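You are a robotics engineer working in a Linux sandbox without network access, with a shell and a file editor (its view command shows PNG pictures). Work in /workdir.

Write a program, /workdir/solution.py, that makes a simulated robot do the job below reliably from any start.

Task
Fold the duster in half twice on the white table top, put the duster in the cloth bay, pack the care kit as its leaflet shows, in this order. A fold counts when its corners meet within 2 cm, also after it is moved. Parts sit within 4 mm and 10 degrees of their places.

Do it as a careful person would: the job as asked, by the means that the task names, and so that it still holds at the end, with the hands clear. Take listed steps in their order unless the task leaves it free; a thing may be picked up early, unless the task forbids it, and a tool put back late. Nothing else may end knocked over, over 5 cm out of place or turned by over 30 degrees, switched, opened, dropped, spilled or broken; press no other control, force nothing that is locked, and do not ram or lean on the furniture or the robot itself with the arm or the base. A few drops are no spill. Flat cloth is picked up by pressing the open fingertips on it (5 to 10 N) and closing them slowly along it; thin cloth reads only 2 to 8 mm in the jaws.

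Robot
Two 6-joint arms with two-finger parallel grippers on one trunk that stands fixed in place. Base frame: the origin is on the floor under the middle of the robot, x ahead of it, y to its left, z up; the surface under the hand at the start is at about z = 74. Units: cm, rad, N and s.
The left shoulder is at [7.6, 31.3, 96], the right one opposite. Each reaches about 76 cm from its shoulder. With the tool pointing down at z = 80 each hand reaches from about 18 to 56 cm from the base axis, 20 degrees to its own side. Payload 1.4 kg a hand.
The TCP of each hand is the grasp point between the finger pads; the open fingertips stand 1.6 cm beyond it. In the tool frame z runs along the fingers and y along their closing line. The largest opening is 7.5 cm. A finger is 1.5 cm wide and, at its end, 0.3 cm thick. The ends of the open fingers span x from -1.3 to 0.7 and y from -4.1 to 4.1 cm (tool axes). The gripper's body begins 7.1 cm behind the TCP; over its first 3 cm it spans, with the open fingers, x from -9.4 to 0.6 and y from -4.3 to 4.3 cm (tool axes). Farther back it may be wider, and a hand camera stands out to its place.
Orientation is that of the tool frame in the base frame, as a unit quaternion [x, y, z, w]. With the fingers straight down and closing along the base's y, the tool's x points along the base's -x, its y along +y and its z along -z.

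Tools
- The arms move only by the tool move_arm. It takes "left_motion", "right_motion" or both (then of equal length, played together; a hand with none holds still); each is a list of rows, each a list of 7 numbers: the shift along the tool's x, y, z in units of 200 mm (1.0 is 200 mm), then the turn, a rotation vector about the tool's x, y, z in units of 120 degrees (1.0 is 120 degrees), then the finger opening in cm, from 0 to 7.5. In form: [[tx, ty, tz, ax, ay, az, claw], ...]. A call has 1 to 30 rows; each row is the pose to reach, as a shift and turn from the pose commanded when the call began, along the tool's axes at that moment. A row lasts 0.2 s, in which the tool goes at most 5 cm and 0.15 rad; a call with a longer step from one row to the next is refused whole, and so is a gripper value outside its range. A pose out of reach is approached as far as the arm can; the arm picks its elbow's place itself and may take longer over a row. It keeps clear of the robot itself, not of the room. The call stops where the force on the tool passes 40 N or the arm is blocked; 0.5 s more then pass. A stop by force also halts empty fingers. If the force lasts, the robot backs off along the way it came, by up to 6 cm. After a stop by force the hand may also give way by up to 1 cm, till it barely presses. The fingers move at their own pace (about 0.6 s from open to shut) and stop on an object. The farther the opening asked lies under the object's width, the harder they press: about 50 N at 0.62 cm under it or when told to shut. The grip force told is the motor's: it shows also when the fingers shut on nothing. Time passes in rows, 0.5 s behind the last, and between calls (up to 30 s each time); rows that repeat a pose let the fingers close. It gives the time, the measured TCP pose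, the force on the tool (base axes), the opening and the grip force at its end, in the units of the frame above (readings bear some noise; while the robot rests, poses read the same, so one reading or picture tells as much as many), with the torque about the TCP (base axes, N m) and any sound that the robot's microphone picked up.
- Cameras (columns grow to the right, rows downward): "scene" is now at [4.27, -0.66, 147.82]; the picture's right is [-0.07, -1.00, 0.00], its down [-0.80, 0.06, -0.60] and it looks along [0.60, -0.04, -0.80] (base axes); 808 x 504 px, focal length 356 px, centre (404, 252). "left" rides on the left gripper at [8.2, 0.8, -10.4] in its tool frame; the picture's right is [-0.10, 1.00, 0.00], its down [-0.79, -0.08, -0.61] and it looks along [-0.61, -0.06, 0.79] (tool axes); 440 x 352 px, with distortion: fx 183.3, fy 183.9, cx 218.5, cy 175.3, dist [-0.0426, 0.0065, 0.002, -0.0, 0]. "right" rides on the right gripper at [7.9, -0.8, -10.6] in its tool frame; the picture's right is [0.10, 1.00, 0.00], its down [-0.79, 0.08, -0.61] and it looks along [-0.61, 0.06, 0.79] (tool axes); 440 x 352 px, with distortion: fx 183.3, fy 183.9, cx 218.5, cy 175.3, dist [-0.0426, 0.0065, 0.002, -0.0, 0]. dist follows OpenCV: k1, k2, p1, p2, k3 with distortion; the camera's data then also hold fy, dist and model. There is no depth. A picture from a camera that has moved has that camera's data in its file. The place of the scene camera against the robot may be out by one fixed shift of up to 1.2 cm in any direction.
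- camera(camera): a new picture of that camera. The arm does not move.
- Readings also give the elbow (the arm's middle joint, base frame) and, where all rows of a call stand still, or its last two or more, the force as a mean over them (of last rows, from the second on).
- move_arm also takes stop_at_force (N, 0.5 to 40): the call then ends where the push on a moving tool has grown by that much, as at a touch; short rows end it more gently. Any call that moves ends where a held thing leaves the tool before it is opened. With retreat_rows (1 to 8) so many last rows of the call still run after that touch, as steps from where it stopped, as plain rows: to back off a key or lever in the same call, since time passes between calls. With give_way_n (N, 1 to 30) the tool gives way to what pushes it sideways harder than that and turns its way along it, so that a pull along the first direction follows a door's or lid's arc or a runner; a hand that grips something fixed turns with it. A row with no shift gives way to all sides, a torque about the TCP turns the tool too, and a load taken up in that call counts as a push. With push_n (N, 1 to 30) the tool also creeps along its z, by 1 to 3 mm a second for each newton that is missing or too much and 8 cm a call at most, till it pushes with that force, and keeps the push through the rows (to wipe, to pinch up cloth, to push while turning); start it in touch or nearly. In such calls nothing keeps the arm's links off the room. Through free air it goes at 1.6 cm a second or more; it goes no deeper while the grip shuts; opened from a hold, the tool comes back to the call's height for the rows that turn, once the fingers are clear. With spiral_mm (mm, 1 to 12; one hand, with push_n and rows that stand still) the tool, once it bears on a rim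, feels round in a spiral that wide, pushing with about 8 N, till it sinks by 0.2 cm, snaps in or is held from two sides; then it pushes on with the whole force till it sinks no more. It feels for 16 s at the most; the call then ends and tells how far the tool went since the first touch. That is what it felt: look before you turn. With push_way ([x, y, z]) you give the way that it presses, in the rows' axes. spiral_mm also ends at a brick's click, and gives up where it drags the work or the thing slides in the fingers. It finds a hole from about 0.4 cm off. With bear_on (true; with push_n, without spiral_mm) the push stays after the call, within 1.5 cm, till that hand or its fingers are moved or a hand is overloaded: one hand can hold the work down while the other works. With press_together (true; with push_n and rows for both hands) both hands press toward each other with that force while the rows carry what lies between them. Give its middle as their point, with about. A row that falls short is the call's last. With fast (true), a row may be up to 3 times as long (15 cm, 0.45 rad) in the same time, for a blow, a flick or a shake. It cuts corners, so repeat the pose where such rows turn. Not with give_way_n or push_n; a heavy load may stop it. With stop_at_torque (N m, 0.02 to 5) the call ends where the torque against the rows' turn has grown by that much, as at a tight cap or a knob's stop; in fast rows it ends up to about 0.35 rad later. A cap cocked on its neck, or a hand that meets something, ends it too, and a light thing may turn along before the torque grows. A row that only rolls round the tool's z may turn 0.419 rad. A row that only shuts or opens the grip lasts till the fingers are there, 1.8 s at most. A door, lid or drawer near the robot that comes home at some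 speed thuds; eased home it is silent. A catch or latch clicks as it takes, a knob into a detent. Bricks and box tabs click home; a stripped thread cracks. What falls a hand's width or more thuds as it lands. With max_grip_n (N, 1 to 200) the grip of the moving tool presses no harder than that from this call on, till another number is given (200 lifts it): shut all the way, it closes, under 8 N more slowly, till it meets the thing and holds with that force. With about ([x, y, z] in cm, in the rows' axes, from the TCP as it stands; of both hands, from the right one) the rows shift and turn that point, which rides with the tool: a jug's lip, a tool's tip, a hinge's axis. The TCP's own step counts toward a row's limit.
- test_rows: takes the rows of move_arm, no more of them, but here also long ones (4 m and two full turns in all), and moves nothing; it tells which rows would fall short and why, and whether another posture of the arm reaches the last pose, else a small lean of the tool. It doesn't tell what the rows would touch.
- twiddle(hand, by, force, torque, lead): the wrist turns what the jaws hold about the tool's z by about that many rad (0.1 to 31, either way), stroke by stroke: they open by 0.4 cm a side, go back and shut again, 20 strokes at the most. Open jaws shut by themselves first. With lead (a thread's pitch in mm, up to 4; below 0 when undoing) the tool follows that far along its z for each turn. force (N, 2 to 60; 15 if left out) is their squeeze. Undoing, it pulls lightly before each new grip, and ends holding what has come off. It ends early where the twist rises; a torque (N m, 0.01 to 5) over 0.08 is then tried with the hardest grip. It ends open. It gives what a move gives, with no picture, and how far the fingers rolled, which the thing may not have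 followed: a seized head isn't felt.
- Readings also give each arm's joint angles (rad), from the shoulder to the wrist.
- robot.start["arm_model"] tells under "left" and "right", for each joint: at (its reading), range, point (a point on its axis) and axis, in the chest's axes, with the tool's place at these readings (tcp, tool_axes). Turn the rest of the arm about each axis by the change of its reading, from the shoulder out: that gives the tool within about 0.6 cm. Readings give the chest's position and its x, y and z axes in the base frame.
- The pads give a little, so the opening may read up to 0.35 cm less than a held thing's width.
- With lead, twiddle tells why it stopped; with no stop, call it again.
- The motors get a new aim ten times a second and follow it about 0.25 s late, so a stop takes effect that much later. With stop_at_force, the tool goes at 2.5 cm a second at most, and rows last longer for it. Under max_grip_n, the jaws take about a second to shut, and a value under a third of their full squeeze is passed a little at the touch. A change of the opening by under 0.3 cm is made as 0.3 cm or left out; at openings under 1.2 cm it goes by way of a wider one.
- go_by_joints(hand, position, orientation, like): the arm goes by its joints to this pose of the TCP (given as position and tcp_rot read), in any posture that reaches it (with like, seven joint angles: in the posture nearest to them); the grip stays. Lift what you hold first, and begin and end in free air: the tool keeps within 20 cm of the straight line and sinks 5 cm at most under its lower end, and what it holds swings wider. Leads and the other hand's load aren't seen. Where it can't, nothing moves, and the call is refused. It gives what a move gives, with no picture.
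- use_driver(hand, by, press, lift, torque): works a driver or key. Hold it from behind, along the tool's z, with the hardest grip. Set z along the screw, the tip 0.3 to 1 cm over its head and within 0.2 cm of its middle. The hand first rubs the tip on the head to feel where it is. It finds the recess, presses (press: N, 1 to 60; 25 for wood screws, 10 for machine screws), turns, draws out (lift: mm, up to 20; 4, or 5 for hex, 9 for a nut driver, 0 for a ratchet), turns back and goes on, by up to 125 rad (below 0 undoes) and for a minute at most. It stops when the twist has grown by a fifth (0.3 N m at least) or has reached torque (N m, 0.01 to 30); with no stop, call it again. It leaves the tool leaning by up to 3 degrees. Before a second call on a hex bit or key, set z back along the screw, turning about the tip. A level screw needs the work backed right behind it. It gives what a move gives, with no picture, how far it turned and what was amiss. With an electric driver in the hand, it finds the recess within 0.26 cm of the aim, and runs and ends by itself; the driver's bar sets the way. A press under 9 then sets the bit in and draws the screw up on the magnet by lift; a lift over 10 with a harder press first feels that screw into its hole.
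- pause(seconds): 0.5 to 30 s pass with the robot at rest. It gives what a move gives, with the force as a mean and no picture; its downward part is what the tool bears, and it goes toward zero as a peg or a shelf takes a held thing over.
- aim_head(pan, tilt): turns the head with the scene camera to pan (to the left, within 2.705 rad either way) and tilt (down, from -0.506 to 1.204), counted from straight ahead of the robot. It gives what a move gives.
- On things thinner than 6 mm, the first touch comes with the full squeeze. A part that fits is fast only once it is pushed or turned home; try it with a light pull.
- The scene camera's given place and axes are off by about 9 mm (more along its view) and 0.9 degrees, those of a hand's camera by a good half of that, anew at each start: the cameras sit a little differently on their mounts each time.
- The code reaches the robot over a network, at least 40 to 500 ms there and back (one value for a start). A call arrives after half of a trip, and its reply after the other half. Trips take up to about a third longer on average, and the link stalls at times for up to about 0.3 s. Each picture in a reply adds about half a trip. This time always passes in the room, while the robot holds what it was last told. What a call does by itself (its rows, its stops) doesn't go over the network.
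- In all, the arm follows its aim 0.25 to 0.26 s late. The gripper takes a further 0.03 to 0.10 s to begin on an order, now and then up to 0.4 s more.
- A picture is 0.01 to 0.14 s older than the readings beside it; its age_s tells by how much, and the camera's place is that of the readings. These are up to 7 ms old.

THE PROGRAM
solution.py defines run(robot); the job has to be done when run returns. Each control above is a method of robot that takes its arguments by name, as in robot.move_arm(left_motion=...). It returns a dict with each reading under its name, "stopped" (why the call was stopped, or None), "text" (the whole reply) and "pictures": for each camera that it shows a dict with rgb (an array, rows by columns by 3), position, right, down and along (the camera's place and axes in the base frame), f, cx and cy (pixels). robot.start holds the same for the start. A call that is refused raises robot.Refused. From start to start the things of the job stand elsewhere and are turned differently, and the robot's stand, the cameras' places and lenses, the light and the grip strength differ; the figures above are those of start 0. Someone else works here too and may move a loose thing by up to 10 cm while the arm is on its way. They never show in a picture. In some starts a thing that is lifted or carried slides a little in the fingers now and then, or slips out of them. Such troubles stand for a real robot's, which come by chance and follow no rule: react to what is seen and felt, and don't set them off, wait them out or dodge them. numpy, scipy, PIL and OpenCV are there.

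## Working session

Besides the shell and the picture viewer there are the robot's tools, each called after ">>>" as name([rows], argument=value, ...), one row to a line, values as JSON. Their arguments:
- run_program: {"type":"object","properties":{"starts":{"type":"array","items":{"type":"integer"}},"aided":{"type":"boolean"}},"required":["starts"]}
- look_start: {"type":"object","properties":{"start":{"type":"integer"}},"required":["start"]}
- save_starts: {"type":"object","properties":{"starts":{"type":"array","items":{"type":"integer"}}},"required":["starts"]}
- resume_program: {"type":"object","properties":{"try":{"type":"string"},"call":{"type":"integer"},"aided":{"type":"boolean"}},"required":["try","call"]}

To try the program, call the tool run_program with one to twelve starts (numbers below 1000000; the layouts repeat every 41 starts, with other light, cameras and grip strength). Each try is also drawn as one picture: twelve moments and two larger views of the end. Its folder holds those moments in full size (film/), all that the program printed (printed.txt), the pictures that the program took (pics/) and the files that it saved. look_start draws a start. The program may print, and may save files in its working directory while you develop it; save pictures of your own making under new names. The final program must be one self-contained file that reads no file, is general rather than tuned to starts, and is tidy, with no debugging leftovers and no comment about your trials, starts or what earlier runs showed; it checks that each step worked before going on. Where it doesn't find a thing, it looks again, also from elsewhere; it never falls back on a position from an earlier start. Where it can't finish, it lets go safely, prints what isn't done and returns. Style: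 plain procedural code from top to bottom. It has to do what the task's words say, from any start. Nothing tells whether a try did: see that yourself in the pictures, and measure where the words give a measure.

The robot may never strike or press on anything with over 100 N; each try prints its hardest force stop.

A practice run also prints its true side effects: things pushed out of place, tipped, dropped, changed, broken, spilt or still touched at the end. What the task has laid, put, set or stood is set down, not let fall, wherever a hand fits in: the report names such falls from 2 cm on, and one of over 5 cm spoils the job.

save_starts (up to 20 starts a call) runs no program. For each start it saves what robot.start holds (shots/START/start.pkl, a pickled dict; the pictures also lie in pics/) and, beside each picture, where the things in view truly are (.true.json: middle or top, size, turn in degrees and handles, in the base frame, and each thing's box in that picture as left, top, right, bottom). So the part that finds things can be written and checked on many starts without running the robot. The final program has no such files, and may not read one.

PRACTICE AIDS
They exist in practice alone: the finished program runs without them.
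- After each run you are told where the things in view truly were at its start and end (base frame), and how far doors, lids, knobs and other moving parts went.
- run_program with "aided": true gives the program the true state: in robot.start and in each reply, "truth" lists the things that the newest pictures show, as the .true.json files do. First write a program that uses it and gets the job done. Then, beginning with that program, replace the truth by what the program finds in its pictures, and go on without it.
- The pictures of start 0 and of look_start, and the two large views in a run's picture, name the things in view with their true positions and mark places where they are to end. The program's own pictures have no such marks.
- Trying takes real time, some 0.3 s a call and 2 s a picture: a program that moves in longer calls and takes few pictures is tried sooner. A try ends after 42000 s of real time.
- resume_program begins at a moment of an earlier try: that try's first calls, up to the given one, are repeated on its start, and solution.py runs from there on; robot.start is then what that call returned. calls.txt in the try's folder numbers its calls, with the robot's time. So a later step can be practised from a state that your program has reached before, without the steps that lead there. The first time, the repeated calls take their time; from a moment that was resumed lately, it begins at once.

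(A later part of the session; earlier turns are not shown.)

```bash
cd /workdir; cat dev/e_cloth.py
```

```text
# ---------------------------------------------------------------- seeing the duster

CLOTH = 28.5
CLOTH_Z = TABLE_Z + 0.15
SPACING = 0.25


def cloth_mask(view):
    """Which pixels show the orange duster."""
    view = leaving_out(view, [placed(PARTS[name]["edges"][0], pose) for name, pose in S["parts"].items()])
    red, yellow, _ = np.moveaxis(cv2.GaussianBlur(view["tones"], (0, 0), 0.6), -1, 0)
    core = cv2.morphologyEx(np.uint8((red > 0.27) & (red < 0.72) & (yellow > 0.52)), cv2.MORPH_OPEN, np.ones((2, 2)))
    return cv2.dilate(core, np.ones((5, 5))) * (red + yellow > 0.55) * view["free"]


def cloth_outline(view, middle, reach, z=CLOTH_Z):
    """The duster's outline on the level z within reach of middle, anticlockwise in even steps; or None."""
    steps = np.arange(-reach, reach, 0.125)
    places = np.stack(np.broadcast_arrays(middle[0] + steps, middle[1] + steps[:, None], z), -1)
    on_table = (np.abs(places[..., :2] - S["table"]) < TABLE_HALF + 2).all(-1)
    covered = sample(np.float32(cloth_mask(view)), project(view, places), 0) * on_table
    contours = cv2.findContours(np.uint8(cv2.GaussianBlur(covered, (0, 0), 1.0) > 0.45), cv2.RETR_EXTERNAL,
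                                cv2.CHAIN_APPROX_NONE)[0]
    largest = max(contours, key=cv2.contourArea, default=None)
    if largest is None or cv2.contourArea(largest) < 12 * 64:
        return None
    points = places[largest[:, 0, 1], largest[:, 0, 0], :2]
    points = points if cv2.contourArea(largest, oriented=True) > 0 else points[::-1]
    points = sum(np.roll(points, shift, 0) for shift in (-1, 0, 1)) / 3
    way = np.append(0, np.cumsum(np.linalg.norm(np.diff(points, axis=0), axis=1)))
    return np.stack([np.interp(np.arange(0, way[-1], SPACING), way, column) for column in points.T], 1)


def area_of(outline):
    return cv2.contourArea(np.float32(outline))


def see_cloth(tag=""):
    """The duster's outline from the head; if it does not show there, from the hands that are free."""
    view = look("scene")
    outline = cloth_outline(view, S["zone"] + [14, 0], 45)
    top(tag, view, outline)  # DEV
    for hand in SIDE:
        if outline is None and not any(map(has_cloth, SIDE)):
            views = overviews(at(S["zone"] + [8, 20 * SIDE[hand]], TABLE_Z), hand)
            outlines = [cloth_outline(view, S["zone"] + [14, 0], 45) for view in views]
            outline = max((one for one in outlines if one is not None), key=area_of, default=None)
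    if outline is None:
        raise Failed("the duster is not to be found")
    return outline


def corner_at(outline, index):
    """The corner at this point of the outline: its tip, the way into the cloth, and a flaw below 1 if it is square."""
    lines, rough = [], 0.0
    for way in (1, -1):
        leg = outline[(index + way * np.arange(3, 19)) % len(outline)]
        _, sizes, axes = np.linalg.svd(leg - leg.mean(0), full_matrices=False)
        lines.append((leg.mean(0), axes[0] * np.sign(axes[0] @ (leg[-1] - leg[0]))))
        rough = max(rough, sizes[1] / 4)
    (a, along_a), (b, along_b) = lines
    angle = wrap(angle_of(along_b) - angle_of(along_a))
    tip, inward = outline[index], heading(angle_of(along_a) + angle % (2 * math.pi) / 2)
    if not 0.6 < angle < 2.5:
        return {"tip": tip, "inward": inward, "flaw": 9.0}
    crossing = a + along_a * np.linalg.solve(np.column_stack([along_a, -along_b]), b - a)[0]
    flaw = norm([(angle - math.pi / 2) / 0.5, rough / 0.25, max(0.0, norm(crossing - tip) - 0.2) / 0.9])
    return {"tip": (tip + crossing) / 2 if flaw < 1 else tip, "inward": inward, "flaw": flaw}


def corners_of(outline):
    """The corners at all points where the outline sticks out."""
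    ahead, behind = np.roll(outline, -8, 0) - outline, outline - np.roll(outline, 8, 0)
    bend = np.arctan2(behind[:, 0] * ahead[:, 1] - behind[:, 1] * ahead[:, 0], (ahead * behind).sum(1))
    sharpest = np.max([np.roll(bend, shift) for shift in range(-7, 8)], 0)
    return [dict(corner_at(outline, i), index=i) for i in np.nonzero((bend == sharpest) & (bend > 0.6))[0]]


def whole_edges(outline):
    """The pairs of square corners with a whole edge of the duster between them, as (flaw, left one, right one)."""
    square, edges = [corner for corner in corners_of(outline) if corner["flaw"] < 1.5], []
    for left in square:
        for right in square:
            between = outline[np.arange(left["index"], left["index"] + (right["index"] - left["index"]) % len(outline))
                              % len(outline)]
            length, across = norm(right["tip"] - left["tip"]), left_of(unit(right["tip"] - left["tip"]))
            if CLOTH - 6 < length < CLOTH + 1.5 and len(between) * SPACING < CLOTH + 5:
                crooked = np.abs((between - left["tip"]) @ across).max()
                if crooked < 4:
                    edges.append((left["flaw"] + right["flaw"] + crooked / 2 + abs(length - CLOTH) / 3, left, right))
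    return sorted(edges, key=lambda edge: edge[0])


def shift_seen(outline, seen, spot):
    """How far the part of an outline round spot has to be shifted to lie on the outline seen from close by."""
    near = outline[np.linalg.norm(outline - spot, axis=1) < 5.5]
    shifts = grid((-2.4, -2.4), (2.4, 2.4), 0.12)
    misfit = np.minimum(cKDTree(seen).query(near + shifts[:, None])[0], 0.7) ** 2
    return shifts[np.argmin(misfit.sum(1) / max(len(near), 1) + 0.008 * (shifts ** 2).sum(1))]


def rectangle_of(outline):
    """The rectangle round an outline: its middle, the side's direction nearest to the left, the sizes along and across."""
    middle, sizes, angle = cv2.minAreaRect(np.float32(outline))
    along = heading(wrap(math.radians(angle) - math.pi / 2, math.pi / 2) + math.pi / 2)
    swapped = int(abs(along @ heading(math.radians(angle))) < 0.5)
    return np.array(middle), along, sizes[swapped], sizes[1 - swapped]


# ---------------------------------------------------------------- holding the duster

# A scoop has one fingertip on the table this far outside an edge and the other on the cloth this far inside.
OUTSIDE, DEPTH = 1.2, 4.0


class LostHold(Exception):
    """The duster is not in the fingers as it should be."""


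def other_than(hand):
    return "left" if hand == "right" else "right"


def has_cloth(hand):
    return S["grip"][hand] == 0 and gap(hand) > 0.07


def tip_of(hand):
    return placed(TIP, S["pose"][hand])


def holding(hand, spot, height, yaw, pitch=0.3, towards=None):
    """The pose with the fingertips at this height over spot, leaning outwards as far as the reach needs."""
    tip = at(spot, TABLE_Z + height)
    axis = at(left_of(heading(bearing(hand, spot)) if towards is None else towards), 0)
    for lean in np.arange(0, 1.2, 0.04):
        R = rot(-lean * axis) @ tool(yaw, pitch)
        if margin(hand, tip - R @ TIP, R) > 0.1:
            break
    return tip - R @ TIP, R


def pinching(hand, spot, yaws, pitch=0.0):
    """The first pose with both fingertips on spot, closing across one of yaws and clear of everything; or None."""
    things = obstacles(("duster",))
    for yaw in yaws:
        for lean in sorted(np.arange(-0.5, 0.75, 0.1), key=lambda lean: abs(lean - pitch - 0.01)):
            R = tool(yaw, lean)
            pose = (at(spot, TABLE_Z) - R @ TIP, R)
            if min(margin(hand, *raised(pose, up)) for up in (0, 5)) > 0.08 and \
                    clearance(placed(hand_points(5.5), raised(pose, 0.3)), things) > 0.6 and has_room(hand, pose):
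                return pose
    return None


def corner_pinch(hand, corner, inset=2.9, either_way=False):
    """The pose for pinching the duster just inside this corner, closing across its diagonal; or None."""
    turns = (0, 0.3, -0.3, 0.6, -0.6) + (math.pi,) * either_way
    return pinching(hand, corner["tip"] + inset * corner["inward"], [angle_of(corner["inward"]) + turn for turn in turns])


def press_down(hand, openings, force, sag):
    """Presses the fingertips on what lies under them while the fingers move. The pressed arm gives outwards by sag."""
    p, R = S["aim"][hand]
    back = at(-sag * heading(bearing(hand, p)), 0)
    rows = [{hand: (p + back * np.clip((k - 1) / 4, 0, 1) - UP * 0.04 * (k + 1), R, float(opening))}
            for k, opening in enumerate(openings)]
    return play(rows, push_n=force, push_way=[float(v) for v in R.T @ -UP])


def pinch(hand, pose, opening, force=6):
    """Pinches up the cloth under this pose and lifts it a little. Gives the spot where the fingers came down."""
    S["grip"][hand] = opening
    play(rows_through([{hand: (*raised(pose, up), opening)} for up in (3.0, 1.5, 0.5)], 3.0))
    spot = tip_of(hand)[:2]
    for waits, sag in ((4, 0.018 * norm(spot - BASE[hand][:2])), (1, 0.0), (1, 0.0)):
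        opening = min(opening, gap(hand))
        if press_down(hand, [opening] * waits + list(np.arange(opening - 0.4, 0.5, -0.4)) + [0] * 2, force, sag):
            break
    S["grip"][hand] = 0
    st(hand, "pinch")  # DEV
    got = tip_of(hand)  # DEV
    straight(hand, *raised(S["aim"][hand], 4.0), step=2.0, rest=1)
    resync(hand)
    print("   asked", placed(TIP, pose)[:2], "down", spot - placed(TIP, pose)[:2], "got", got - placed(TIP, pose), "now", tip_of(hand) - placed(TIP, pose), "gap", gap(hand))  # DEV
    return spot


def take_cloth(hand, outline, pose, opening):
    """Pinches the duster as planned on this outline; the hand's camera aims it. Gives the spot on that outline."""
    if pose is None:
        raise LostHold
    planned, S["grip"][hand] = placed(TIP, pose)[:2], opening
    if not go_over(hand, raised(pose, 5.0)):
        raise LostHold
    for wider in (0.0, 0.5, 1.0):
        view = look(hand)
        seen = cloth_outline(view, planned, 9)
        if seen is None or cv2.pointPolygonTest(np.float32(seen), tuple(planned), True) < -3:
            break
        shift = shift_seen(outline, seen, planned)
        keep(view, hand + "_aim", [at(q + shift, CLOTH_Z) for q in outline[::6] if norm(q - planned) < 5.5])  # DEV
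        print("take", hand, planned, "shift", shift, near_corner(planned + shift), "opening", opening + wider)  # DEV
        spot = pinch(hand, (pose[0] + at(shift, 0), pose[1]), min(opening + wider, OPEN))
        if has_cloth(hand):
            keep(look(hand), hand + "_held")  # DEV
            return spot - shift
        S["grip"][hand] = min(opening + wider + 0.5, OPEN)
        straight(hand, *raised(pose, 5.0))
    raise LostHold


def carry_cloth(ways, step=3.0):
    """Takes the hands that hold the duster along their ways."""
    whole = travel(ways, step)
    if not whole and all(map(has_cloth, ways)):
        travel({hand: way[-1:] for hand, way in ways.items()}, step)
    if not all(map(has_cloth, ways)):
        raise LostHold


def abreast(stations, span, yaw, pitch=0.3):
    """The ways of both hands side by side through stations (x from the zone's near end, height)."""
    return {hand: [holding(hand, S["zone"] + [x, side * span / 2], height, -side * yaw, pitch, heading(0))
                   for x, height in stations] for hand, side in SIDE.items()}


def let_go(*hands):
    """Opens the fingers close over the table and lifts them off the cloth."""
    play([{hand: (*raised(S["aim"][hand], 0.05 * k), opening) for hand in hands}
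          for k, opening in enumerate([0.6, 1.2, 1.8, 2.4, 3.0, 3.0], 1)])
    travel({hand: [raised(S["aim"][hand], 7.0)] for hand in hands}, step=2.5)


def stroke_off(hands, outwards):
    """Lets go of a scooped edge, stroking it down flat on the way out."""
    steps = [(0.1, 0.0, 0.7), (0.6, 0.1, 1.3), (1.3, 0.2, 1.9), (2.2, 0.2, 2.2), (3.2, 0.2, 2.2), (4.0, 0.6, 2.2),
             (4.4, 2.0, 2.2), (4.4, 4.5, 2.2), (4.4, 7.0, 2.2)]
    play([{hand: (S["aim"][hand][0] + at(outwards * out, up), S["aim"][hand][1], opening) for hand in hands}
          for out, up, opening in steps])


def lay_aside():
    """After a mishap: lays down in the zone what a hand still holds, and takes the hands away."""
    resync(*SIDE)
    for hand in SIDE:
        if not has_cloth(hand):
            S["grip"][hand] = 3.0
            if S["aim"][hand][0][2] < 97 or abs(S["aim"][hand][0][1]) < 40:
                straight(hand, S["aim"][hand][0] + [0, 6 * SIDE[hand], 6])
            park(hand)
    holders = [hand for hand in SIDE if has_cloth(hand)]
    if len(holders) == 2:
        travel(abreast([(4, 24), (24, 1.5)], max(18.0, norm(tip_of("left") - tip_of("right"))), 1.1))
    elif holders and tip_of(holders[0])[2] > TABLE_Z + 4:
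        travel({holders[0]: trailing_way(holders[0])})
    if holders:
        let_go(*holders)
    park("left", "right")


# ---------------------------------------------------------------- spreading the duster

def trailing_way(hand):
    """A way that lifts the duster off the table and draws it across the zone, so that its farthest corner trails."""
    side, here = SIDE[hand], tip_of(hand)[:2]
    first, last = S["zone"] + [3, -17 * side], S["zone"] + [25, 20 * side]
    way = [(here, 8), (0.6 * here + 0.4 * (S["zone"] + [12, 0]), 28), (first + [5, 6 * side], 40), (first, 40),
           (0.9 * first + 0.1 * last, 35), (0.1 * first + 0.9 * last, 4), (last, 2)]
    return [holding(hand, spot, height, -0.7 * side) for spot, height in way]


def laying(length, end):
    """Stations (way gone, height) that lay out cloth hanging by this length, down to the height end."""
    return [(0, length + 2), (1.5, length - 1.5), (5, length - 2.5), (length + 4 - end, end + 0.5), (length + 6 - end, end)]


def lift_between(length, span, yaw, pitch=0.3):
    """Lifts the duster by both hands till it hangs free over the zone's near end."""
    here = (tip_of("left") + tip_of("right"))[0] / 2 - S["zone"][0]
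    carry_cloth(abreast([(0.7 * here, 14), (0, length + 3), (-3, length + 3)], span, yaw, pitch))


def lay_out(length, yaw):
    """Lifts the duster by both hands, draws it taut between them and lays it down going away from the robot."""
    span = np.clip(norm(tip_of("left") - tip_of("right")) - 2, 17, 20 if yaw < 1 else 28)
    lift_between(length, span, yaw)
    while span - norm(tip_of("left") - tip_of("right")) < 1.2 and span < 42:
        span += 2.5
        carry_cloth(abreast([(-3, length + 3)], span, yaw))
    span = norm(tip_of("left") - tip_of("right"))
    print("taut at", round(span, 1), gap("left"), gap("right"))  # DEV
    carry_cloth(abreast([(x - 3, height) for x, height in laying(length, 2.0)], span, yaw))


def take_an_end(outline):
    """Takes the duster by the end that sticks out most and is in reach. Tells which hand has it."""
    middle = outline.mean(0)
    for end in sorted(corners_of(outline), key=lambda corner: min(corner["flaw"], 2) - norm(corner["tip"] - middle)):
        if end["flaw"] > 1:
            end = dict(end, inward=unit(end["inward"] + unit(middle - end["tip"])))
        for hand in sorted(SIDE, key=lambda hand: norm(end["tip"] - BASE[hand][:2]) + 15 * SIDE[hand] * end["inward"][1]):
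            pose = corner_pinch(hand, end, either_way=True)
            if pose is not None:
                take_cloth(hand, outline, pose, 5.4 if end["flaw"] < 1 else 6.2)
                return hand, end["flaw"] < 1
    raise Failed("the duster lies out of reach")


def untangle(outline):
    """Gets from any heap to a spread duster. Drawn along by one end, it trails a corner; by that corner, the
    opposite one. Held there a little to one side as well, it trails a neighbour of the first corner."""
    hand, _ = take_an_end(outline)
    by_corner = False
    for _ in range(4):
        carry_cloth({hand: trailing_way(hand)}, 3.5)
        outline, held = see_cloth("kite"), tip_of(hand)[:2]
        corner = max(corners_of(outline), key=lambda corner: norm(corner["tip"] - held) - min(corner["flaw"], 2))
        print("kite", hand, by_corner, "length %.1f flaw %.2f gap %.2f" % (norm(corner["tip"] - held), corner["flaw"], gap(hand)), near_corner(held), near_corner(corner["tip"]))  # DEV
        if norm(corner["tip"] - held) > (32.5 if by_corner else 35.5):
            break
        let_go(hand)
        park(hand)
        hand, by_corner = other_than(hand), corner["flaw"] < 1.2
        if not by_corner:
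            corner = dict(corner, inward=unit(corner["inward"] + unit(held - corner["tip"])))
        take_cloth(hand, outline, corner_pinch(hand, corner), 5.4)
    else:
        raise LostHold

    other, axis, flanks = other_than(hand), unit(corner["tip"] - held), []
    for way in (1, -1):
        leg = outline[(corner["index"] + way * np.arange(34, 51)) % len(outline)]
        inward = left_of(unit(leg[-1] - leg[0])) * way
        spot = leg.mean(0) + inward * (DEPTH - OUTSIDE) / 2
        yaws = sorted(angle_of(inward) + np.array([0.5, -0.5]) * math.pi, key=lambda yaw: heading(yaw) @ axis)
        flanks.append((abs((spot - held) @ left_of(axis)), spot, yaws))
    poses = (pinching(other, spot, yaws) for _, spot, yaws in sorted(flanks, key=lambda flank: -flank[0]))
    take_cloth(other, outline, next(filter(None, poses), None), DEPTH + OUTSIDE)
    lay_out(23, 1.1)
    ends = tip_of("left")[:2], tip_of("right")[:2]
    let_go(other)

    outline, held = see_cloth("triangle"), tip_of(hand)[:2]
    corner = max(corners_of(outline),
                 key=lambda corner: (corner["tip"] - held) @ left_of(unit(ends[0] - ends[1])) - 3 * min(corner["flaw"], 2))
    print("apex length %.1f flaw %.2f" % (norm(corner["tip"] - held), corner["flaw"]), near_corner(corner["tip"]))  # DEV
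    if norm(corner["tip"] - held) < 20:
        raise LostHold
    take_cloth(other, outline, corner_pinch(other, corner), 5.4)
    lay_out(26, 0.8)
    let_go("left", "right")


# ---------------------------------------------------------------- folding

# For the first fold the hands face each other over the held edge, this far in from its corners.
FROM_CORNER, FACING, FACING_PITCH = 2.6, math.pi / 2, 0.2
# The way back over the laid half as (distance still to go, height); the hands look again before the last part.
FOLD_OVER, FOLD_DOWN = [(13, 9.5), (9, 8.5), (5.5, 5.8)], [(2.5, 3.2), (0.8, 1.7), (0, 1.1)]


def near_edge(outline, slant):
    """The left and right corner of a whole edge that faces the robot within this slant, or None."""
    return next(((left, right) for _, left, right in whole_edges(outline)
                 if unit(left["tip"] - right["tip"])[1] > math.cos(slant)), None)


def take_edge(outline, left, right, deeper=0.0):
    """Scoops up an edge near both corners. Gives how far from its corner each hand holds it; None if out of reach."""
    plans = {}
    for hand, corner in zip(SIDE, (left, right)):
        leg = outline[(corner["index"] + int(SIDE[hand]) * np.array([4, 22])) % len(outline)]
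        along = unit(unit(leg[1] - leg[0]) + unit(right["tip"] - left["tip"]) * SIDE[hand])
        spot = corner["tip"] + along * FROM_CORNER + left_of(along) * SIDE[hand] * ((DEPTH - OUTSIDE) / 2 + deeper)
        plans[hand] = (pinching(hand, spot, [angle_of(along)], FACING_PITCH), corner["tip"], along)
    if any(pose is None for pose, _, _ in plans.values()):
        return None
    return {hand: (take_cloth(hand, outline, pose, DEPTH + OUTSIDE) - tip) @ along for hand, (pose, tip, along) in plans.items()}


def lay_by_edge(insets, end):
    span = CLOTH - sum(insets.values())
    lift_between(CLOTH - DEPTH + 1, span, FACING, FACING_PITCH)
    carry_cloth(abreast([(x - 3, height) for x, height in laying(CLOTH - DEPTH + 1, end)], span, FACING, FACING_PITCH))


def fold_once(insets):
    """Lays the duster out by the edge that both hands hold and folds it back. Tells whether it lay flat for that."""
    lay_by_edge(insets, 6.0)
    outline = see_cloth("laid")
    edge = near_edge(outline, 0.35)
    print("laid", edge and [(c["tip"], round(c["flaw"], 2), round(norm(at(c["tip"], TABLE_Z) - tip_of(h)), 1)) for h, c in zip(SIDE, edge)])  # DEV
    if edge is None:
        return False
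    corners = {hand: corner["tip"] for hand, corner in zip(SIDE, edge)}
    for stations in (FOLD_OVER, FOLD_DOWN):
        along = unit(corners["left"] - corners["right"])
        ahead = -left_of(along)
        carry_cloth({hand: [holding(hand, corners[hand] - along * side * insets[hand] + ahead * (HELD + rest), height,
                                    angle_of(-along * side), FACING_PITCH, ahead) for rest, height in stations]
                     for hand, side in SIDE.items()}, 2.0)
        for hand in SIDE:
            view = look(hand)
            seen = cloth_outline(view, corners[hand], 9)
            shift = np.zeros(2) if seen is None else shift_seen(outline, seen, corners[hand] - ahead * 2.5)
            print("over", hand, corners[hand], shift, near_corner(corners[hand] + shift), "tip", tip_of(hand), tr())  # DEV
            keep(view, hand + "_over", [at(corners[hand] + shift, CLOTH_Z)])  # DEV
            corners[hand] = corners[hand] + shift * (stations is FOLD_OVER)
    stroke_off(SIDE, -ahead)
    for hand in SIDE: keep(look(hand), hand + "_free")  # DEV
    print("FOLD1", tr(), dists(), pairs(ahead))  # DEV
    return True


HELD = 3.4


def take_side(hand, outline, pitch=0.0, depth=DEPTH):
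    """Scoops up all layers at the middle of the folded duster's end on this hand's side. Gives how far from its near edge."""
    middle, along, length, _ = rectangle_of(outline)
    out, ahead = along * SIDE[hand], -left_of(along)
    from_end = length / 2 - (outline - middle) @ out
    spot = outline[(from_end < 3) & (np.abs((outline - middle) @ ahead) < 3)].mean(0) - out * (depth - OUTSIDE) / 2
    held = take_cloth(hand, outline, pinching(hand, spot, [angle_of(ahead)], pitch), depth + OUTSIDE)
    return held @ ahead - np.percentile(outline[from_end < 5] @ ahead, 10)


def fold_again(outline):
    """Lifts the once folded duster by its left end, lays it out to the right and folds it back."""
    inset = take_side("left", outline)
    print("inset", inset)  # DEV
    length, here, start = CLOTH - DEPTH + 1, tip_of("left")[:2], S["zone"] + [10, 17]
    way = [(here - [0, 3], 10), ((here + start) / 2 - [0, 2], length), (start, length + 4)]
    carry_cloth({"left": [holding("left", spot, height, 0, 0) for spot, height in way]})
    watch("left", "hang")  # DEV
    corner, ahead = start - [inset, 5], heading(0)
    way = [(start - [0, y], height) for y, height in laying(length, 6.0)]
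    way += [(corner + [inset, -HELD - rest], height) for rest, height in FOLD_OVER[:2]]
    carry_cloth({"left": [holding("left", spot, height, 0, 0) for spot, height in way]}, 2.5)
    for stations in (FOLD_OVER[2:], FOLD_DOWN):
        view = look("left")
        seen = cloth_outline(view, corner + [inset, 0], 14)
        if seen is None:
            raise LostHold
        ends = [max(corners_of(seen), key=lambda one: one["tip"] @ unit([side, 1.5])) for side in (-1, 1)]
        corner, ahead = ends[0]["tip"], unit(ends[1]["tip"] - ends[0]["tip"])
        print("end", [(one["tip"], round(one["flaw"], 2)) for one in ends], near_corner(corner), tr())  # DEV
        keep(view, "left_end", [at(one["tip"], CLOTH_Z) for one in ends])  # DEV
        carry_cloth({"left": [holding("left", corner + ahead * inset - left_of(ahead) * (HELD + rest), height,
                                      angle_of(ahead), 0) for rest, height in stations]}, 2.0)
    watch("left", "down")  # DEV
    stroke_off(["left"], left_of(ahead))
    watch("left", "free")  # DEV
    print("FOLD2", tr(), dists(), pairs(ahead))  # DEV


# The way over the bay's left wall as (distance left of the bay's middle, height).
OVER_THE_WALL = [(16, 14.5), (11, 13), (7, 9), (3, 5.2), (0, 3.0), (-3.4, 2.0)]


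def put_in_bay(outline):
    """Lifts the folded duster by its second crease and draws it over the wall into the bay."""
    middle, ahead = placed(np.array([BAY_X - 0.7, 0, 0]), S["caddy"])[:2], S["caddy"][1][:2, 0]
    along, yaw = left_of(ahead), angle_of(ahead)
    pitch = next(pitch for pitch in np.arange(0, 0.7, 0.1) if pitch > 0.45 or min(
        margin("right", at(middle + along * y, TABLE_Z + height) - tool(yaw, pitch) @ TIP, tool(yaw, pitch))
        for y, height in OVER_THE_WALL) > 0.1)
    take_side("right", outline, pitch, 4.5)
    here, pitch = tip_of("right")[:2], math.asin(-S["aim"]["right"][1][2, 0])
    way = [(here + [0, 1], 9), (here, 14.5), (middle + along * OVER_THE_WALL[0][0], 14.5)]
    carry_cloth({"right": [holding("right", spot, height, yaw, pitch, ahead) for spot, height in way]}, 2.0)
    watch("right", "over bay")  # DEV
    carry_cloth({"right": [holding("right", middle + along * y, height, yaw, pitch, ahead) for y, height in OVER_THE_WALL]}, 1.2)
    watch("right", "down")  # DEV
    stroke_off(["right"], -along)
    watch("right", "free")  # DEV
    print("BAY", tr(), dists(), pairs(ahead))  # DEV


# ---------------------------------------------------------------- the cloth's place

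def choose_zone():
    """The middle of the near end of the patch of table on which the duster is spread."""
    x, y = S["table"]
    S["zone"] = np.array([max(25.0, x - 31), max(y + 1.5, -7.0)])


def in_zone(spots, extra=0.0):
    x, y = (spots - S["zone"]).T
    return (x < 40 + extra) & (y < 25 + extra)


def note_duster(outline):
    (x, y), sizes, angle = cv2.minAreaRect(np.float32(outline))
    S["duster"] = ((np.array([x, y, TABLE_Z]), rot([0, 0, math.radians(angle)])), np.append(sizes, 4.4) / 2, False)


def clear_zone():
    """Stands the parts that are in the duster's way farther to the left."""
    for _ in range(16):
        check_parts()
        extra = {name: 5.0 if name == "bottle" else PARTS[name]["size"][0] / 2 - 1 for name in S["parts"]}
        names = [name for name, pose in S["parts"].items() if in_zone(pose[0][:2], extra[name])]
        names.sort(key=lambda name: (name != "bottle", norm(S["parts"][name][0][:2] - BASE["left"][:2])))
        if not any(shift_part("left", name, S["zone"] + [8, 40], lambda spots: ~in_zone(spots, extra[name] + 1.5))
                   for name in names):
            print("zone left with", names)  # DEV
            break
        park("left")
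```

```bash
cd /workdir; cat dev/a_core.py; cat dev/f2.py dev/dbg2.py dev/dbg3.py dev/mk.sh
```

```text
"""Folds the duster twice, puts it in the cloth bay and packs the care kit."""
import math
import re

import cv2
import numpy as np
from scipy.optimize import linear_sum_assignment
from scipy.spatial import cKDTree
from scipy.spatial.transform import Rotation

# Lengths are in cm and angles in rad. Poses are (position, axes) in the base frame, corrected by the calibration.
TABLE_Z = 74.0
OPEN = 7.5
UP = np.array([0.0, 0.0, 1.0])
SIDE = {"left": 1.0, "right": -1.0}
TIP = np.array([0.0, 0.0, 1.6])
FINGERS_DOWN = np.diag([-1.0, 1.0, -1.0])

# The arms' build: a yaw joint on a column, three pitch joints, a side joint and a roll joint.
# The columns stand on a plate, given by its front left top corner.
BASE = {"left": np.array([6.0, 30.0, 96.0]), "right": np.array([6.0, -30.0, 96.0])}
PLATE = np.array([16.3, 46.0, 86.0])
WRIST_IN_TOOL = np.array([-4.4, 0.0, -16.64])
UPPER, FORE, WRIST_LINK, SHOULDER_OUT, FORE_BEND = 26.4, 25.22, 7.39, 2.0, 0.2404
LOW = np.array([-2.58, -1.53, 0.55, -1.535, -1.535, -2.059])
HIGH = np.array([2.58, 2.05, 3.054, 1.535, 1.535, 2.059])

S = {}


class Failed(Exception):
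    """A step could not be done."""


# ---------------------------------------------------------------- geometry

def rot(v):
    return cv2.Rodrigues(np.array(v, float))[0]


def rotvec(m):
    return Rotation.from_matrix(m).as_rotvec()


def norm(v):
    return float(np.linalg.norm(v))


def unit(v):
    v = np.asarray(v, float)
    return v / (np.linalg.norm(v, axis=-1, keepdims=True) + 1e-12)


def wrap(angle, period=2 * math.pi):
    return (angle + period / 2) % period - period / 2


def at(xy, z):
    return np.array([xy[0], xy[1], z], float)


def heading(angle):
    return np.array([math.cos(angle), math.sin(angle)])


def angle_of(v):
    return math.atan2(v[1], v[0])


def left_of(v):
    return np.array([-v[1], v[0]])


def chain(a, b):
    return a[0] + a[1] @ b[0], a[1] @ b[1]


def inverse(a):
    return -a[1].T @ a[0], a[1].T


def raised(pose, height):
    return pose[0] + UP * height, pose[1]


def turned(pose, angle):
    return pose[0], pose[1] @ rot([0, 0, angle])


def nudged(pose, change):
    return pose[0] + change[:3], rot(change[3:6]) @ pose[1]


def robust_fit(errors, x, spread, scales):
    """Finds the x near zero (within about spread) that makes most of the errors small; scales narrow down."""
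    x, spread = np.array(x, float), np.asarray(spread, float)
    for scale in scales:
        error = errors(x)
        slope = np.stack([(errors(x + 1e-5 * step) - error) / 1e-5 for step in np.eye(len(x))], 1)
        change = np.zeros(len(x))
        for _ in range(6):
            weighted = slope.T / (scale ** 2 + (error + slope @ change) ** 2)
            change = -np.linalg.solve(weighted @ slope + np.diag(spread ** -2), weighted @ error + x / spread ** 2)
        x += change
    return x


# ---------------------------------------------------------------- the arms' kinematics

def tool(yaw=0.0, pitch=0.0, roll=0.0):
    """Fingers down, then leaning towards the heading yaw by pitch; they close across that heading."""
    return rot([0, 0, yaw]) @ rot([0, -pitch, 0]) @ rot([roll, 0, 0]) @ FINGERS_DOWN


def bearing(hand, p):
    return angle_of(np.asarray(p, float)[:2] - BASE[hand][:2])


def wrist_axes(angles):
    return rot([0, angles[0] - math.pi, 0]) @ rot([angles[1], 0, 0]) @ FINGERS_DOWN @ rot([0, 0, angles[2]])


def wrist_angles(hand, p, R):
    local = rot([0, 0, -bearing(hand, p + R @ WRIST_IN_TOOL)]) @ R
    z = local[:, 2]
    link = unit([z[0], 0, z[2]])
    x = np.array([link[2], 0, -link[0]])
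    return np.array([math.atan2(link[0], link[2]) % (2 * math.pi), math.asin(np.clip(z[1], -1, 1)),
                     math.atan2(np.cross(x, local[:, 0]) @ z, x @ local[:, 0])])


def wrist_pose(hand, p, angles):
    local = wrist_axes(angles)
    across = -(local @ WRIST_IN_TOOL)[1] / max(norm((p - BASE[hand])[:2]), 1e-6)
    return rot([0, 0, bearing(hand, p) - math.asin(np.clip(across, -1, 1))]) @ local


def joints_for(hand, p, R):
    w = p + R @ WRIST_IN_TOOL - BASE[hand]
    aim, side, roll = wrist_angles(hand, p, R)
    out = norm(w[:2]) - WRIST_LINK * math.sin(aim) - SHOULDER_OUT
    high = w[2] - WRIST_LINK * math.cos(aim)
    bend = math.acos(np.clip((out ** 2 + high ** 2 - UPPER ** 2 - FORE ** 2) / (2 * UPPER * FORE), -1, 1))
    shoulder = math.atan2(out, high) - math.atan2(FORE * math.sin(bend), UPPER + FORE * math.cos(bend))
    elbow = bend + FORE_BEND
    return np.array([angle_of(w), shoulder, elbow, wrap(aim - shoulder - elbow), side, roll])


def pose_for(hand, q):
    links = ((UPPER, q[1]), (FORE, q[1] + q[2] - FORE_BEND), (WRIST_LINK, q[1] + q[2] + q[3]))
    wrist = [SHOULDER_OUT + sum(size * math.sin(a) for size, a in links), 0,
             sum(size * math.cos(a) for size, a in links)]
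    turn = rot([0, 0, q[0]])
    R = turn @ wrist_axes([q[1] + q[2] + q[3], q[4], q[5]])
    return BASE[hand] + turn @ wrist - R @ WRIST_IN_TOOL, R


def true_pose(hand, read):
    """Where the tool really is when the motors read this pose."""
    fix = S["fix"][hand]
    return chain(chain(fix["base"], pose_for(hand, joints_for(hand, *read) + fix["joints"])), fix["tool"])


def motor_joints(hand, p, R):
    fix = S["fix"][hand]
    return joints_for(hand, *chain(chain(inverse(fix["base"]), (p, R)), inverse(fix["tool"]))) - fix["joints"]


def margin(hand, p, R):
    """How far the nearest joint is from its limit at this pose; below zero it is out of reach."""
    q = motor_joints(hand, p, R)
    return float(min((q - LOW).min(), (HIGH - q).min()))


# ---------------------------------------------------------------- moving

def note(reply):
    S["last"] = reply
    for hand in SIDE:
        S["read"][hand] = (np.array(reply[hand + "_position"], float),
                           Rotation.from_quat(reply[hand + "_tcp_rot"]).as_matrix())
        S["pose"][hand] = true_pose(hand, S["read"][hand])
    return reply


def resync(*hands):
    """Takes the pose that a hand has reached as the one commanded."""
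    for hand in hands:
        S["sent"][hand], S["aim"][hand] = S["read"][hand], S["pose"][hand]


def gap(hand):
    return S["last"][hand + "_finger_gap"]


def row_of(step, opening):
    return [float(v) for v in (*step[0] / 20, *rotvec(step[1]) / math.radians(120), opening)]


def play(frames, **options):
    """Runs rows given as {hand: (position, axes, opening)}; tells whether all of them ran in full."""
    for first in range(0, len(frames), 30):
        chunk = frames[first:first + 30]
        motions, sent = {}, {}
        for hand in chunk[0]:
            motions[hand + "_motion"] = []
            for p, R, opening in (frame[hand] for frame in chunk):
                sent[hand] = pose_for(hand, motor_joints(hand, p, R))
                motions[hand + "_motion"].append(row_of(chain(inverse(S["sent"][hand]), sent[hand]), opening))
        reply = note(S["robot"].move_arm(**motions, **options))
        whole = not reply["stopped"] and "hand out of reach" not in reply["text"]
        for hand, (p, R, opening) in chunk[-1].items():
            S["grip"][hand], S["sent"][hand], S["aim"][hand] = opening, sent[hand], (p, R)
            if not whole or "push_n" in options or norm(p - S["pose"][hand][0]) > 6:
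                resync(hand)
        if not whole:
            print("   PLAY", reply["stopped"], [l for l in reply["text"].split("\n") if "out of reach" in l])  # DEV
            return False
    return True


def rows_through(frames, step=4.6):
    """Fills in rows between frames so that no hand passes the limits of a row."""
    last = {hand: S["aim"][hand] for hand in frames[0]}
    rows = []
    for frame in frames:
        turns = {hand: rotvec(last[hand][1].T @ frame[hand][1]) for hand in frame}
        count = max(1, *(math.ceil(max(norm(frame[hand][0] - last[hand][0]) / step, norm(turns[hand]) / 0.135))
                         for hand in frame))
        for share in np.arange(1, count + 1) / count:
            rows.append({hand: (last[hand][0] + (p - last[hand][0]) * share,
                                last[hand][1] @ rot(turns[hand] * share), opening)
                         for hand, (p, _, opening) in frame.items()})
        last = {hand: frame[hand][:2] for hand in frame}
    return rows


def reachable_pose(hand, p, angles):
    """The pose with these wrist angles, the fingers leaning outwards as much as the reach needs."""
    for lean in np.arange(0, 1.5, 0.02):
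        R = wrist_pose(hand, p, angles - [lean, 0, 0])
        if margin(hand, p, R) > 0.02:
            return R
    return wrist_pose(hand, p, angles)


def frames_along(ways, step=4.0):
    """Frames that take each hand through its list of (position, axes); the hands pass their way points together."""
    last = {hand: (S["aim"][hand][0], wrist_angles(hand, *S["aim"][hand])) for hand in ways}
    frames = []
    for goals in zip(*ways.values()):
        goals = {hand: (p, wrist_angles(hand, p, R)) for hand, (p, R) in zip(ways, goals)}
        count = max(1, *(math.ceil(max(norm(p - last[hand][0]) / step, np.abs(a - last[hand][1]).max() / 0.115))
                         for hand, (p, a) in goals.items()))
        for share in np.arange(1, count + 1) / count:
            frame = {}
            for hand, (p, angles) in goals.items():
                p0, angles0 = last[hand]
                between = p0 + (p - p0) * share
                frame[hand] = (between, reachable_pose(hand, between, angles0 + (angles - angles0) * share),
                               S["grip"][hand])
            frames.append(frame)
        last = goals
    return frames


def travel(ways, step=4.0, **options):
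    return play(rows_through(frames_along(ways, step)), **options)


def accepted(hand, poses):
    """Asks the robot whether the hand could take the last two of these poses without meeting the robot itself."""
    steps = (chain(inverse(S["sent"][hand]), pose_for(hand, motor_joints(hand, *pose))) for pose in poses)
    text = S["robot"].test_rows(**{hand + "_motion": [row_of(step, S["grip"][hand]) for step in steps]})["text"]
    short = re.search(r"fall short: row ([\d, ]+)", text)
    return not short or max(int(row) for row in re.findall(r"\d+", short.group(1))) < len(poses) - 1


def has_room(hand, pose, spare=0.7):
    """Whether the hand keeps clear of the robot's own body at this pose, with some room to spare."""
    p, R = pose
    return p[0] > 30 or accepted(hand, [(p + [10, 0, 8], R), (p + [0, 0, 3], R), (p - [spare, 0, 0], R)])


def with_room(hand, pose):
    """The same pose, moved as far ahead as it takes to clear the robot's own body."""
    return next(moved for moved in ((pose[0] + [ahead, 0, 0], pose[1]) for ahead in range(0, 32, 2))
                if has_room(hand, moved))


def straight(hand, p, R=None, step=3.0, rest=0, **options):
    """Moves in a straight line without changing the lean for the sake of reach."""
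    frame = {hand: (np.asarray(p, float), S["aim"][hand][1] if R is None else R, S["grip"][hand])}
    return play(rows_through([frame], step) + [frame] * rest, **options)


def set_grip(hands, openings, **options):
    return play([{hand: (*S["aim"][hand], opening) for hand in hands} for opening in openings], **options)


def park(*hands):
    """Lifts the hands and takes them to the sides, out of the scene camera's way."""
    ways = {}
    for hand in hands:
        p, R = S["aim"][hand]
        rest = (np.array([22.0, 52.0 * SIDE[hand], 100.0]), tool(0.9 * SIDE[hand], 0.1))
        if norm(p - rest[0]) > 3:
            up = with_room(hand, (at(p, max(p[2], 94.0)), R))
            ways[hand] = [up, (np.array([max(up[0][0], 30.0), up[0][1], up[0][2]]), R) if abs(p[1]) < 44 else up, rest]
    if ways and not travel(ways):
        for hand, way in ways.items():
            travel({hand: [(S["aim"][hand][0] + [6, 0, 3], S["aim"][hand][1]), way[-1]]})


# ---------------------------------------------------------------- cameras

def camera_of(shot):
    axes = np.array([shot["right"], shot["down"], shot["along"]], float).T
    return {"pose": (np.array(shot["position"], float), Rotation.from_matrix(axes).as_matrix()),
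            "f": np.array([shot["f"], shot.get("fy", shot["f"])], float),
            "c": np.array([shot["cx"], shot["cy"]], float),
            "dist": np.array(shot.get("dist", np.zeros(5)), float), "rgb": np.asarray(shot["rgb"], np.uint8)}


def raw_picture(name):
    reply = S["robot"].camera(camera=name)
    S["truth"] = {t["name"]: t for t in reply.get("truth", [])}  # DEV
    return dict(camera_of(reply["pictures"][name]), name=name, gap=gap(name) if name in SIDE else None)


def calibrated(cam):
    """The same picture with the camera's true pose; of a hand's camera also with the tool's pose at that moment."""
    fix = S["fix"][cam["name"]]
    if cam["name"] == "scene":
        return dict(cam, pose=nudged(cam["pose"], fix))
    held_at = true_pose(cam["name"], chain(cam["pose"], inverse(fix["told mount"])))
    return dict(cam, pose=chain(held_at, fix["mount"]), tool=held_at)


def picture(name):
    return calibrated(raw_picture(name))


def distort(xy, k):
    x, y = xy[..., 0], xy[..., 1]
    r2 = np.minimum(x * x + y * y, 3.5)
    radial = 1 + r2 * (k[0] + r2 * (k[1] + r2 * k[4]))
    return np.stack([x * radial + 2 * k[2] * x * y + k[3] * (r2 + 2 * x * x),
                     y * radial + k[2] * (r2 + 2 * y * y) + 2 * k[3] * x * y], -1)


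def project(cam, points):
    q = (np.asarray(points, float) - cam["pose"][0]) @ cam["pose"][1]
    return distort(q[..., :2] / np.maximum(q[..., 2:], 0.01), cam["dist"]) * cam["f"] + cam["c"]


def sights(cam, pixels):
    """The unit rays through these pixels in the camera's own axes."""
    seen = (np.asarray(pixels, float) - cam["c"]) / cam["f"]
    xy = seen.copy()
    for _ in range(8):
        xy += seen - distort(xy, cam["dist"])
    return unit(np.concatenate([xy, np.ones_like(xy[..., :1])], -1))


def on_plane(cam, pixels, z):
    p, R = cam["pose"]
    rays = sights(cam, pixels) @ R.T
    return p + rays * ((z - p[2]) / np.minimum(rays[..., 2], -1e-3))[..., None]


def sample(image, pixels, outside=None):
    """The image's values at these pixels; beyond its border outside, or else the border's."""
    pixels = np.clip(pixels, -1e4, 1e4).astype(np.float32)
    flat = pixels.reshape(-1, 2)
    padded = np.zeros((-(-len(flat) // 256) * 256, 2), np.float32)
    padded[:len(flat)] = flat
    border = cv2.BORDER_REPLICATE if outside is None else cv2.BORDER_CONSTANT
    values = cv2.remap(image, padded.reshape(-1, 256, 2), None, cv2.INTER_LINEAR, borderMode=border,
                       borderValue=[outside or 0] * 4)
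    return values.reshape(-1, *image.shape[2:])[:len(flat)].reshape(pixels.shape[:-1] + image.shape[2:])

def folded_to(outline, long, short):
    _, _, length, width = rectangle_of(outline)
    print('rect %.1f %.1f fill %.2f' % (length, width, area_of(outline) / length / width))
    return abs(length - long) < 2.5 and abs(width - short) < 2.5 and area_of(outline) > 0.8 * length * width


def spread_and_fold(outline):
    edge = area_of(outline) > 480 and near_edge(outline, 0.85)
    if not edge:
        untangle(outline)
        return False
    insets = take_edge(outline, *edge) if all(corner["flaw"] < 1 for corner in edge) else None
    if insets is None:
        print('by corners')
        for hand, corner in zip(SIDE, edge):
            take_cloth(hand, outline, corner_pinch(hand, corner), 5.4)
        lay_out(26, 0.8)
        let_go("left", "right")
        return False
    print('insets', insets)
    if fold_once(insets) or fold_once(insets):
        return True
    lay_by_edge(insets, 2.0)
    let_go("left", "right")
    return False


def run(robot):
    begin(robot)
    survey_things(calibrate())
    choose_zone(); park('left', 'right'); print('zone', S['zone'], S['table'])
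    try:
        note_duster(see_cloth('start'))
        clear_zone()
        folds = 0
        for attempt in range(7):
            try:
                park("left", "right")
                outline = see_cloth('loop%d' % folds)
                note_duster(outline)
                mark('m%d' % attempt)
                if folds == 2 and folded_to(outline, CLOTH / 2, CLOTH / 2):
                    put_in_bay(outline); park('right'); snap()
                    break
                elif folds == 1 and folded_to(outline, CLOTH, CLOTH / 2):
                    folds = 0
                    fold_again(outline)
                    folds = 2
                elif folds or attempt > 4:
                    break
                else:
                    folds = int(spread_and_fold(outline))
            except LostHold:
                print('LOST', gap('left'), gap('right')); lay_aside(); folds = 0
    except Failed as e:
        print('FAILED', e)


import pickle, builtins
_LOGF=open('log.txt','w')
def print(*a):
    builtins.print('%6.1f'%S.get('last',{}).get('time',0),*a,file=_LOGF); _LOGF.flush()
np.set_printoptions(suppress=True,precision=2,linewidth=200)
d=math.radians
_N=[0]
TN={'pot':'touch up pot','tin':'green beeswax tin','bottle':'worktop oil bottle','cork':'cork block',**{c:c+' filler stick' for c in ("black", "brown", "yellow", "white")}}
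def tr():
    t=S.get('truth',{}).get('duster')
    return t and (t['own_corners'],t['lies_open'],t['top_z'])
def keep(cam,tag,pts=(),shapes=(),k=1):
    _N[0]+=1
    im=cv2.resize(cam['rgb'][:,:,::-1],None,fx=k,fy=k,interpolation=cv2.INTER_CUBIC).copy()
    for p in pts:
        u=(project(cam,p)+.5)*k-.5; cv2.drawMarker(im,(int(round(u[0])),int(round(u[1]))),(255,0,0),cv2.MARKER_CROSS,9,1)
    for sh,pose in shapes:
        _,px,_,ok=edges_seen(sh,cam,pose[0][None],pose[1])
        for u in (px[ok]+.5)*k-.5: cv2.circle(im,(int(round(u[0])),int(round(u[1]))),0,(255,255,0),-1)
    cv2.imwrite(f's{_N[0]:03d}_{tag}.png',im if cam['name']=='scene' else im[::-1,::-1])
def snap(name='scene',tag=''):
    c=picture(name); keep(c,name+tag); print('snap',_N[0],name,tag,tr()); return c
def st(h,tag=''):
    l=S['last']; print(tag,h,'p',S['pose'][h][0],'aim',S['aim'][h][0],'F',l[h+'_ft_force'],'T',l[h+'_wrist_torque'],'gap',l[h+'_finger_gap'],l[h+'_gripper_force'],l['stopped'])
def top(tag='',cam=None,pts=(),k=7,c=None):
    cam=cam or picture('scene'); _N[0]+=1
    c=c if c is not None else S['zone']['middle']
    x1,y1=c[0]+25,c[1]+25
    X,Y=np.meshgrid(x1-np.arange(50*k)/k,y1-np.arange(50*k)/k,indexing='ij')
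    im=sample(cam['rgb'],project(cam,np.stack([X,Y,0*X+74.2],-1)))[:,:,::-1].copy()
    t=S['truth'].get('duster')
    if t:
        for i,q in enumerate(t['own_corners']): cv2.putText(im,str(i),(int((y1-q[1])*k)-4,int((x1-q[0])*k)+4),0,0.5,(255,0,0),1)
    for q in pts: cv2.drawMarker(im,(int((y1-q[1])*k),int((x1-q[0])*k)),(0,160,0),cv2.MARKER_CROSS,9,1)
    cv2.imwrite(f's{_N[0]:03d}_{tag}.png',im)
    print('top',_N[0],tag,tr())
    return cam
def dist():
    if not tr(): return
    C=np.array(tr()[0]); print('   dist',[round(norm(C[i]-C[j]),1) for i,j in((0,1),(1,2),(2,3),(3,0),(0,2),(1,3))])
def dump(tag):
    pickle.dump({k:v for k,v in S.items() if k not in('robot','last')},open(f'state_{tag}.pkl','wb'))

def top(tag='',cam=None,outline=None,k=6,c=None,pts=()):
    cam=cam or picture('scene'); _N[0]+=1
    c=c if c is not None else S['zone']+[14,0]
    x1,y1=c[0]+24,c[1]+25
    X,Y=np.meshgrid(x1-np.arange(48*k)/k,y1-np.arange(50*k)/k,indexing='ij')
    im=sample(cam['rgb'],project(cam,np.stack([X,Y,0*X+74.2],-1)))[:,:,::-1].copy()
    px=lambda q:(int((y1-q[1])*k),int((x1-q[0])*k))
    t=S['truth'].get('duster'); off=gauge()
    if t:
        for i,q in enumerate(t['own_corners']):
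            u=px(np.array(q[:2])+off); cv2.putText(im,str(i),(u[0]-4,u[1]+4),0,0.45,(255,0,0),1)
    if outline is not None:
        for q in corners_of(outline):
            if q['flaw']<1.5: cv2.line(im,px(q['tip']-q['inward']*2.5),px(q['tip']-q['inward']*1),(0,160,0) if q['flaw']<1 else (0,0,255),2)
    for q in pts: cv2.drawMarker(im,px(q),(0,160,0),cv2.MARKER_CROSS,9,1)
    cv2.imwrite(f's{_N[0]:03d}_T{tag}.png',im)
    print('top',_N[0],tag,tr(),'area',outline is not None and round(area_of(outline)), dists())
    return cam
def gauge():
    t=S['truth'].get('care kit caddy')
    if t and 'gauge' not in S: S['gauge']=S['caddy'][0][:2]-t['centre'][:2]
    return S.get('gauge',np.zeros(2))
def dists():
    if not tr(): return
    C=np.array(tr()[0]); return [round(norm(C[i]-C[j]),1) for i,j in((0,1),(1,2),(2,3),(3,0),(0,2),(1,3))]
def near_corner(p):
    if not tr(): return
    E=np.array(tr()[0])[:,:2]+gauge()-p; i=int(np.linalg.norm(E,axis=1).argmin()); return i,E[i].round(1)
def resume(robot,run,tag):
    begin(robot); keepers={k:S[k] for k in('robot','last')}
    S.update(pickle.load(open(f'/workdir/runs/{run}/state_{tag}.pkl','rb'))); S.update(keepers); note(robot.start)
def mark(tag):
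    note(S['robot'].pause(seconds=0.5)); dump(tag); print('MARK',tag)
def watch(hand, tag):
    keep(look(hand), hand + '_' + tag.replace(' ', '')); print(tag, tr(), dists(), gap(hand), 'tip', tip_of(hand))
def pairs(ahead):
    if not tr(): return
    C=np.array(tr()[0]); A=np.array([[*ahead,0],[*left_of(ahead),0],[0,0,1]]); m=C.mean(0); m[2]=74
    return 'in frame', ((C-m)@A.T).round(1).tolist()
#!/bin/bash
cd /workdir/dev; cat a_core.py b_cal.py c_see.py d_parts.py e_cloth.py dbg2.py dbg3.py "$@" > ../solution.py; python3 -m pyflakes ../solution.py 2>/dev/null | grep -v redefinition | head; python3 -c "import ast;ast.parse(open('../solution.py').read())"
```

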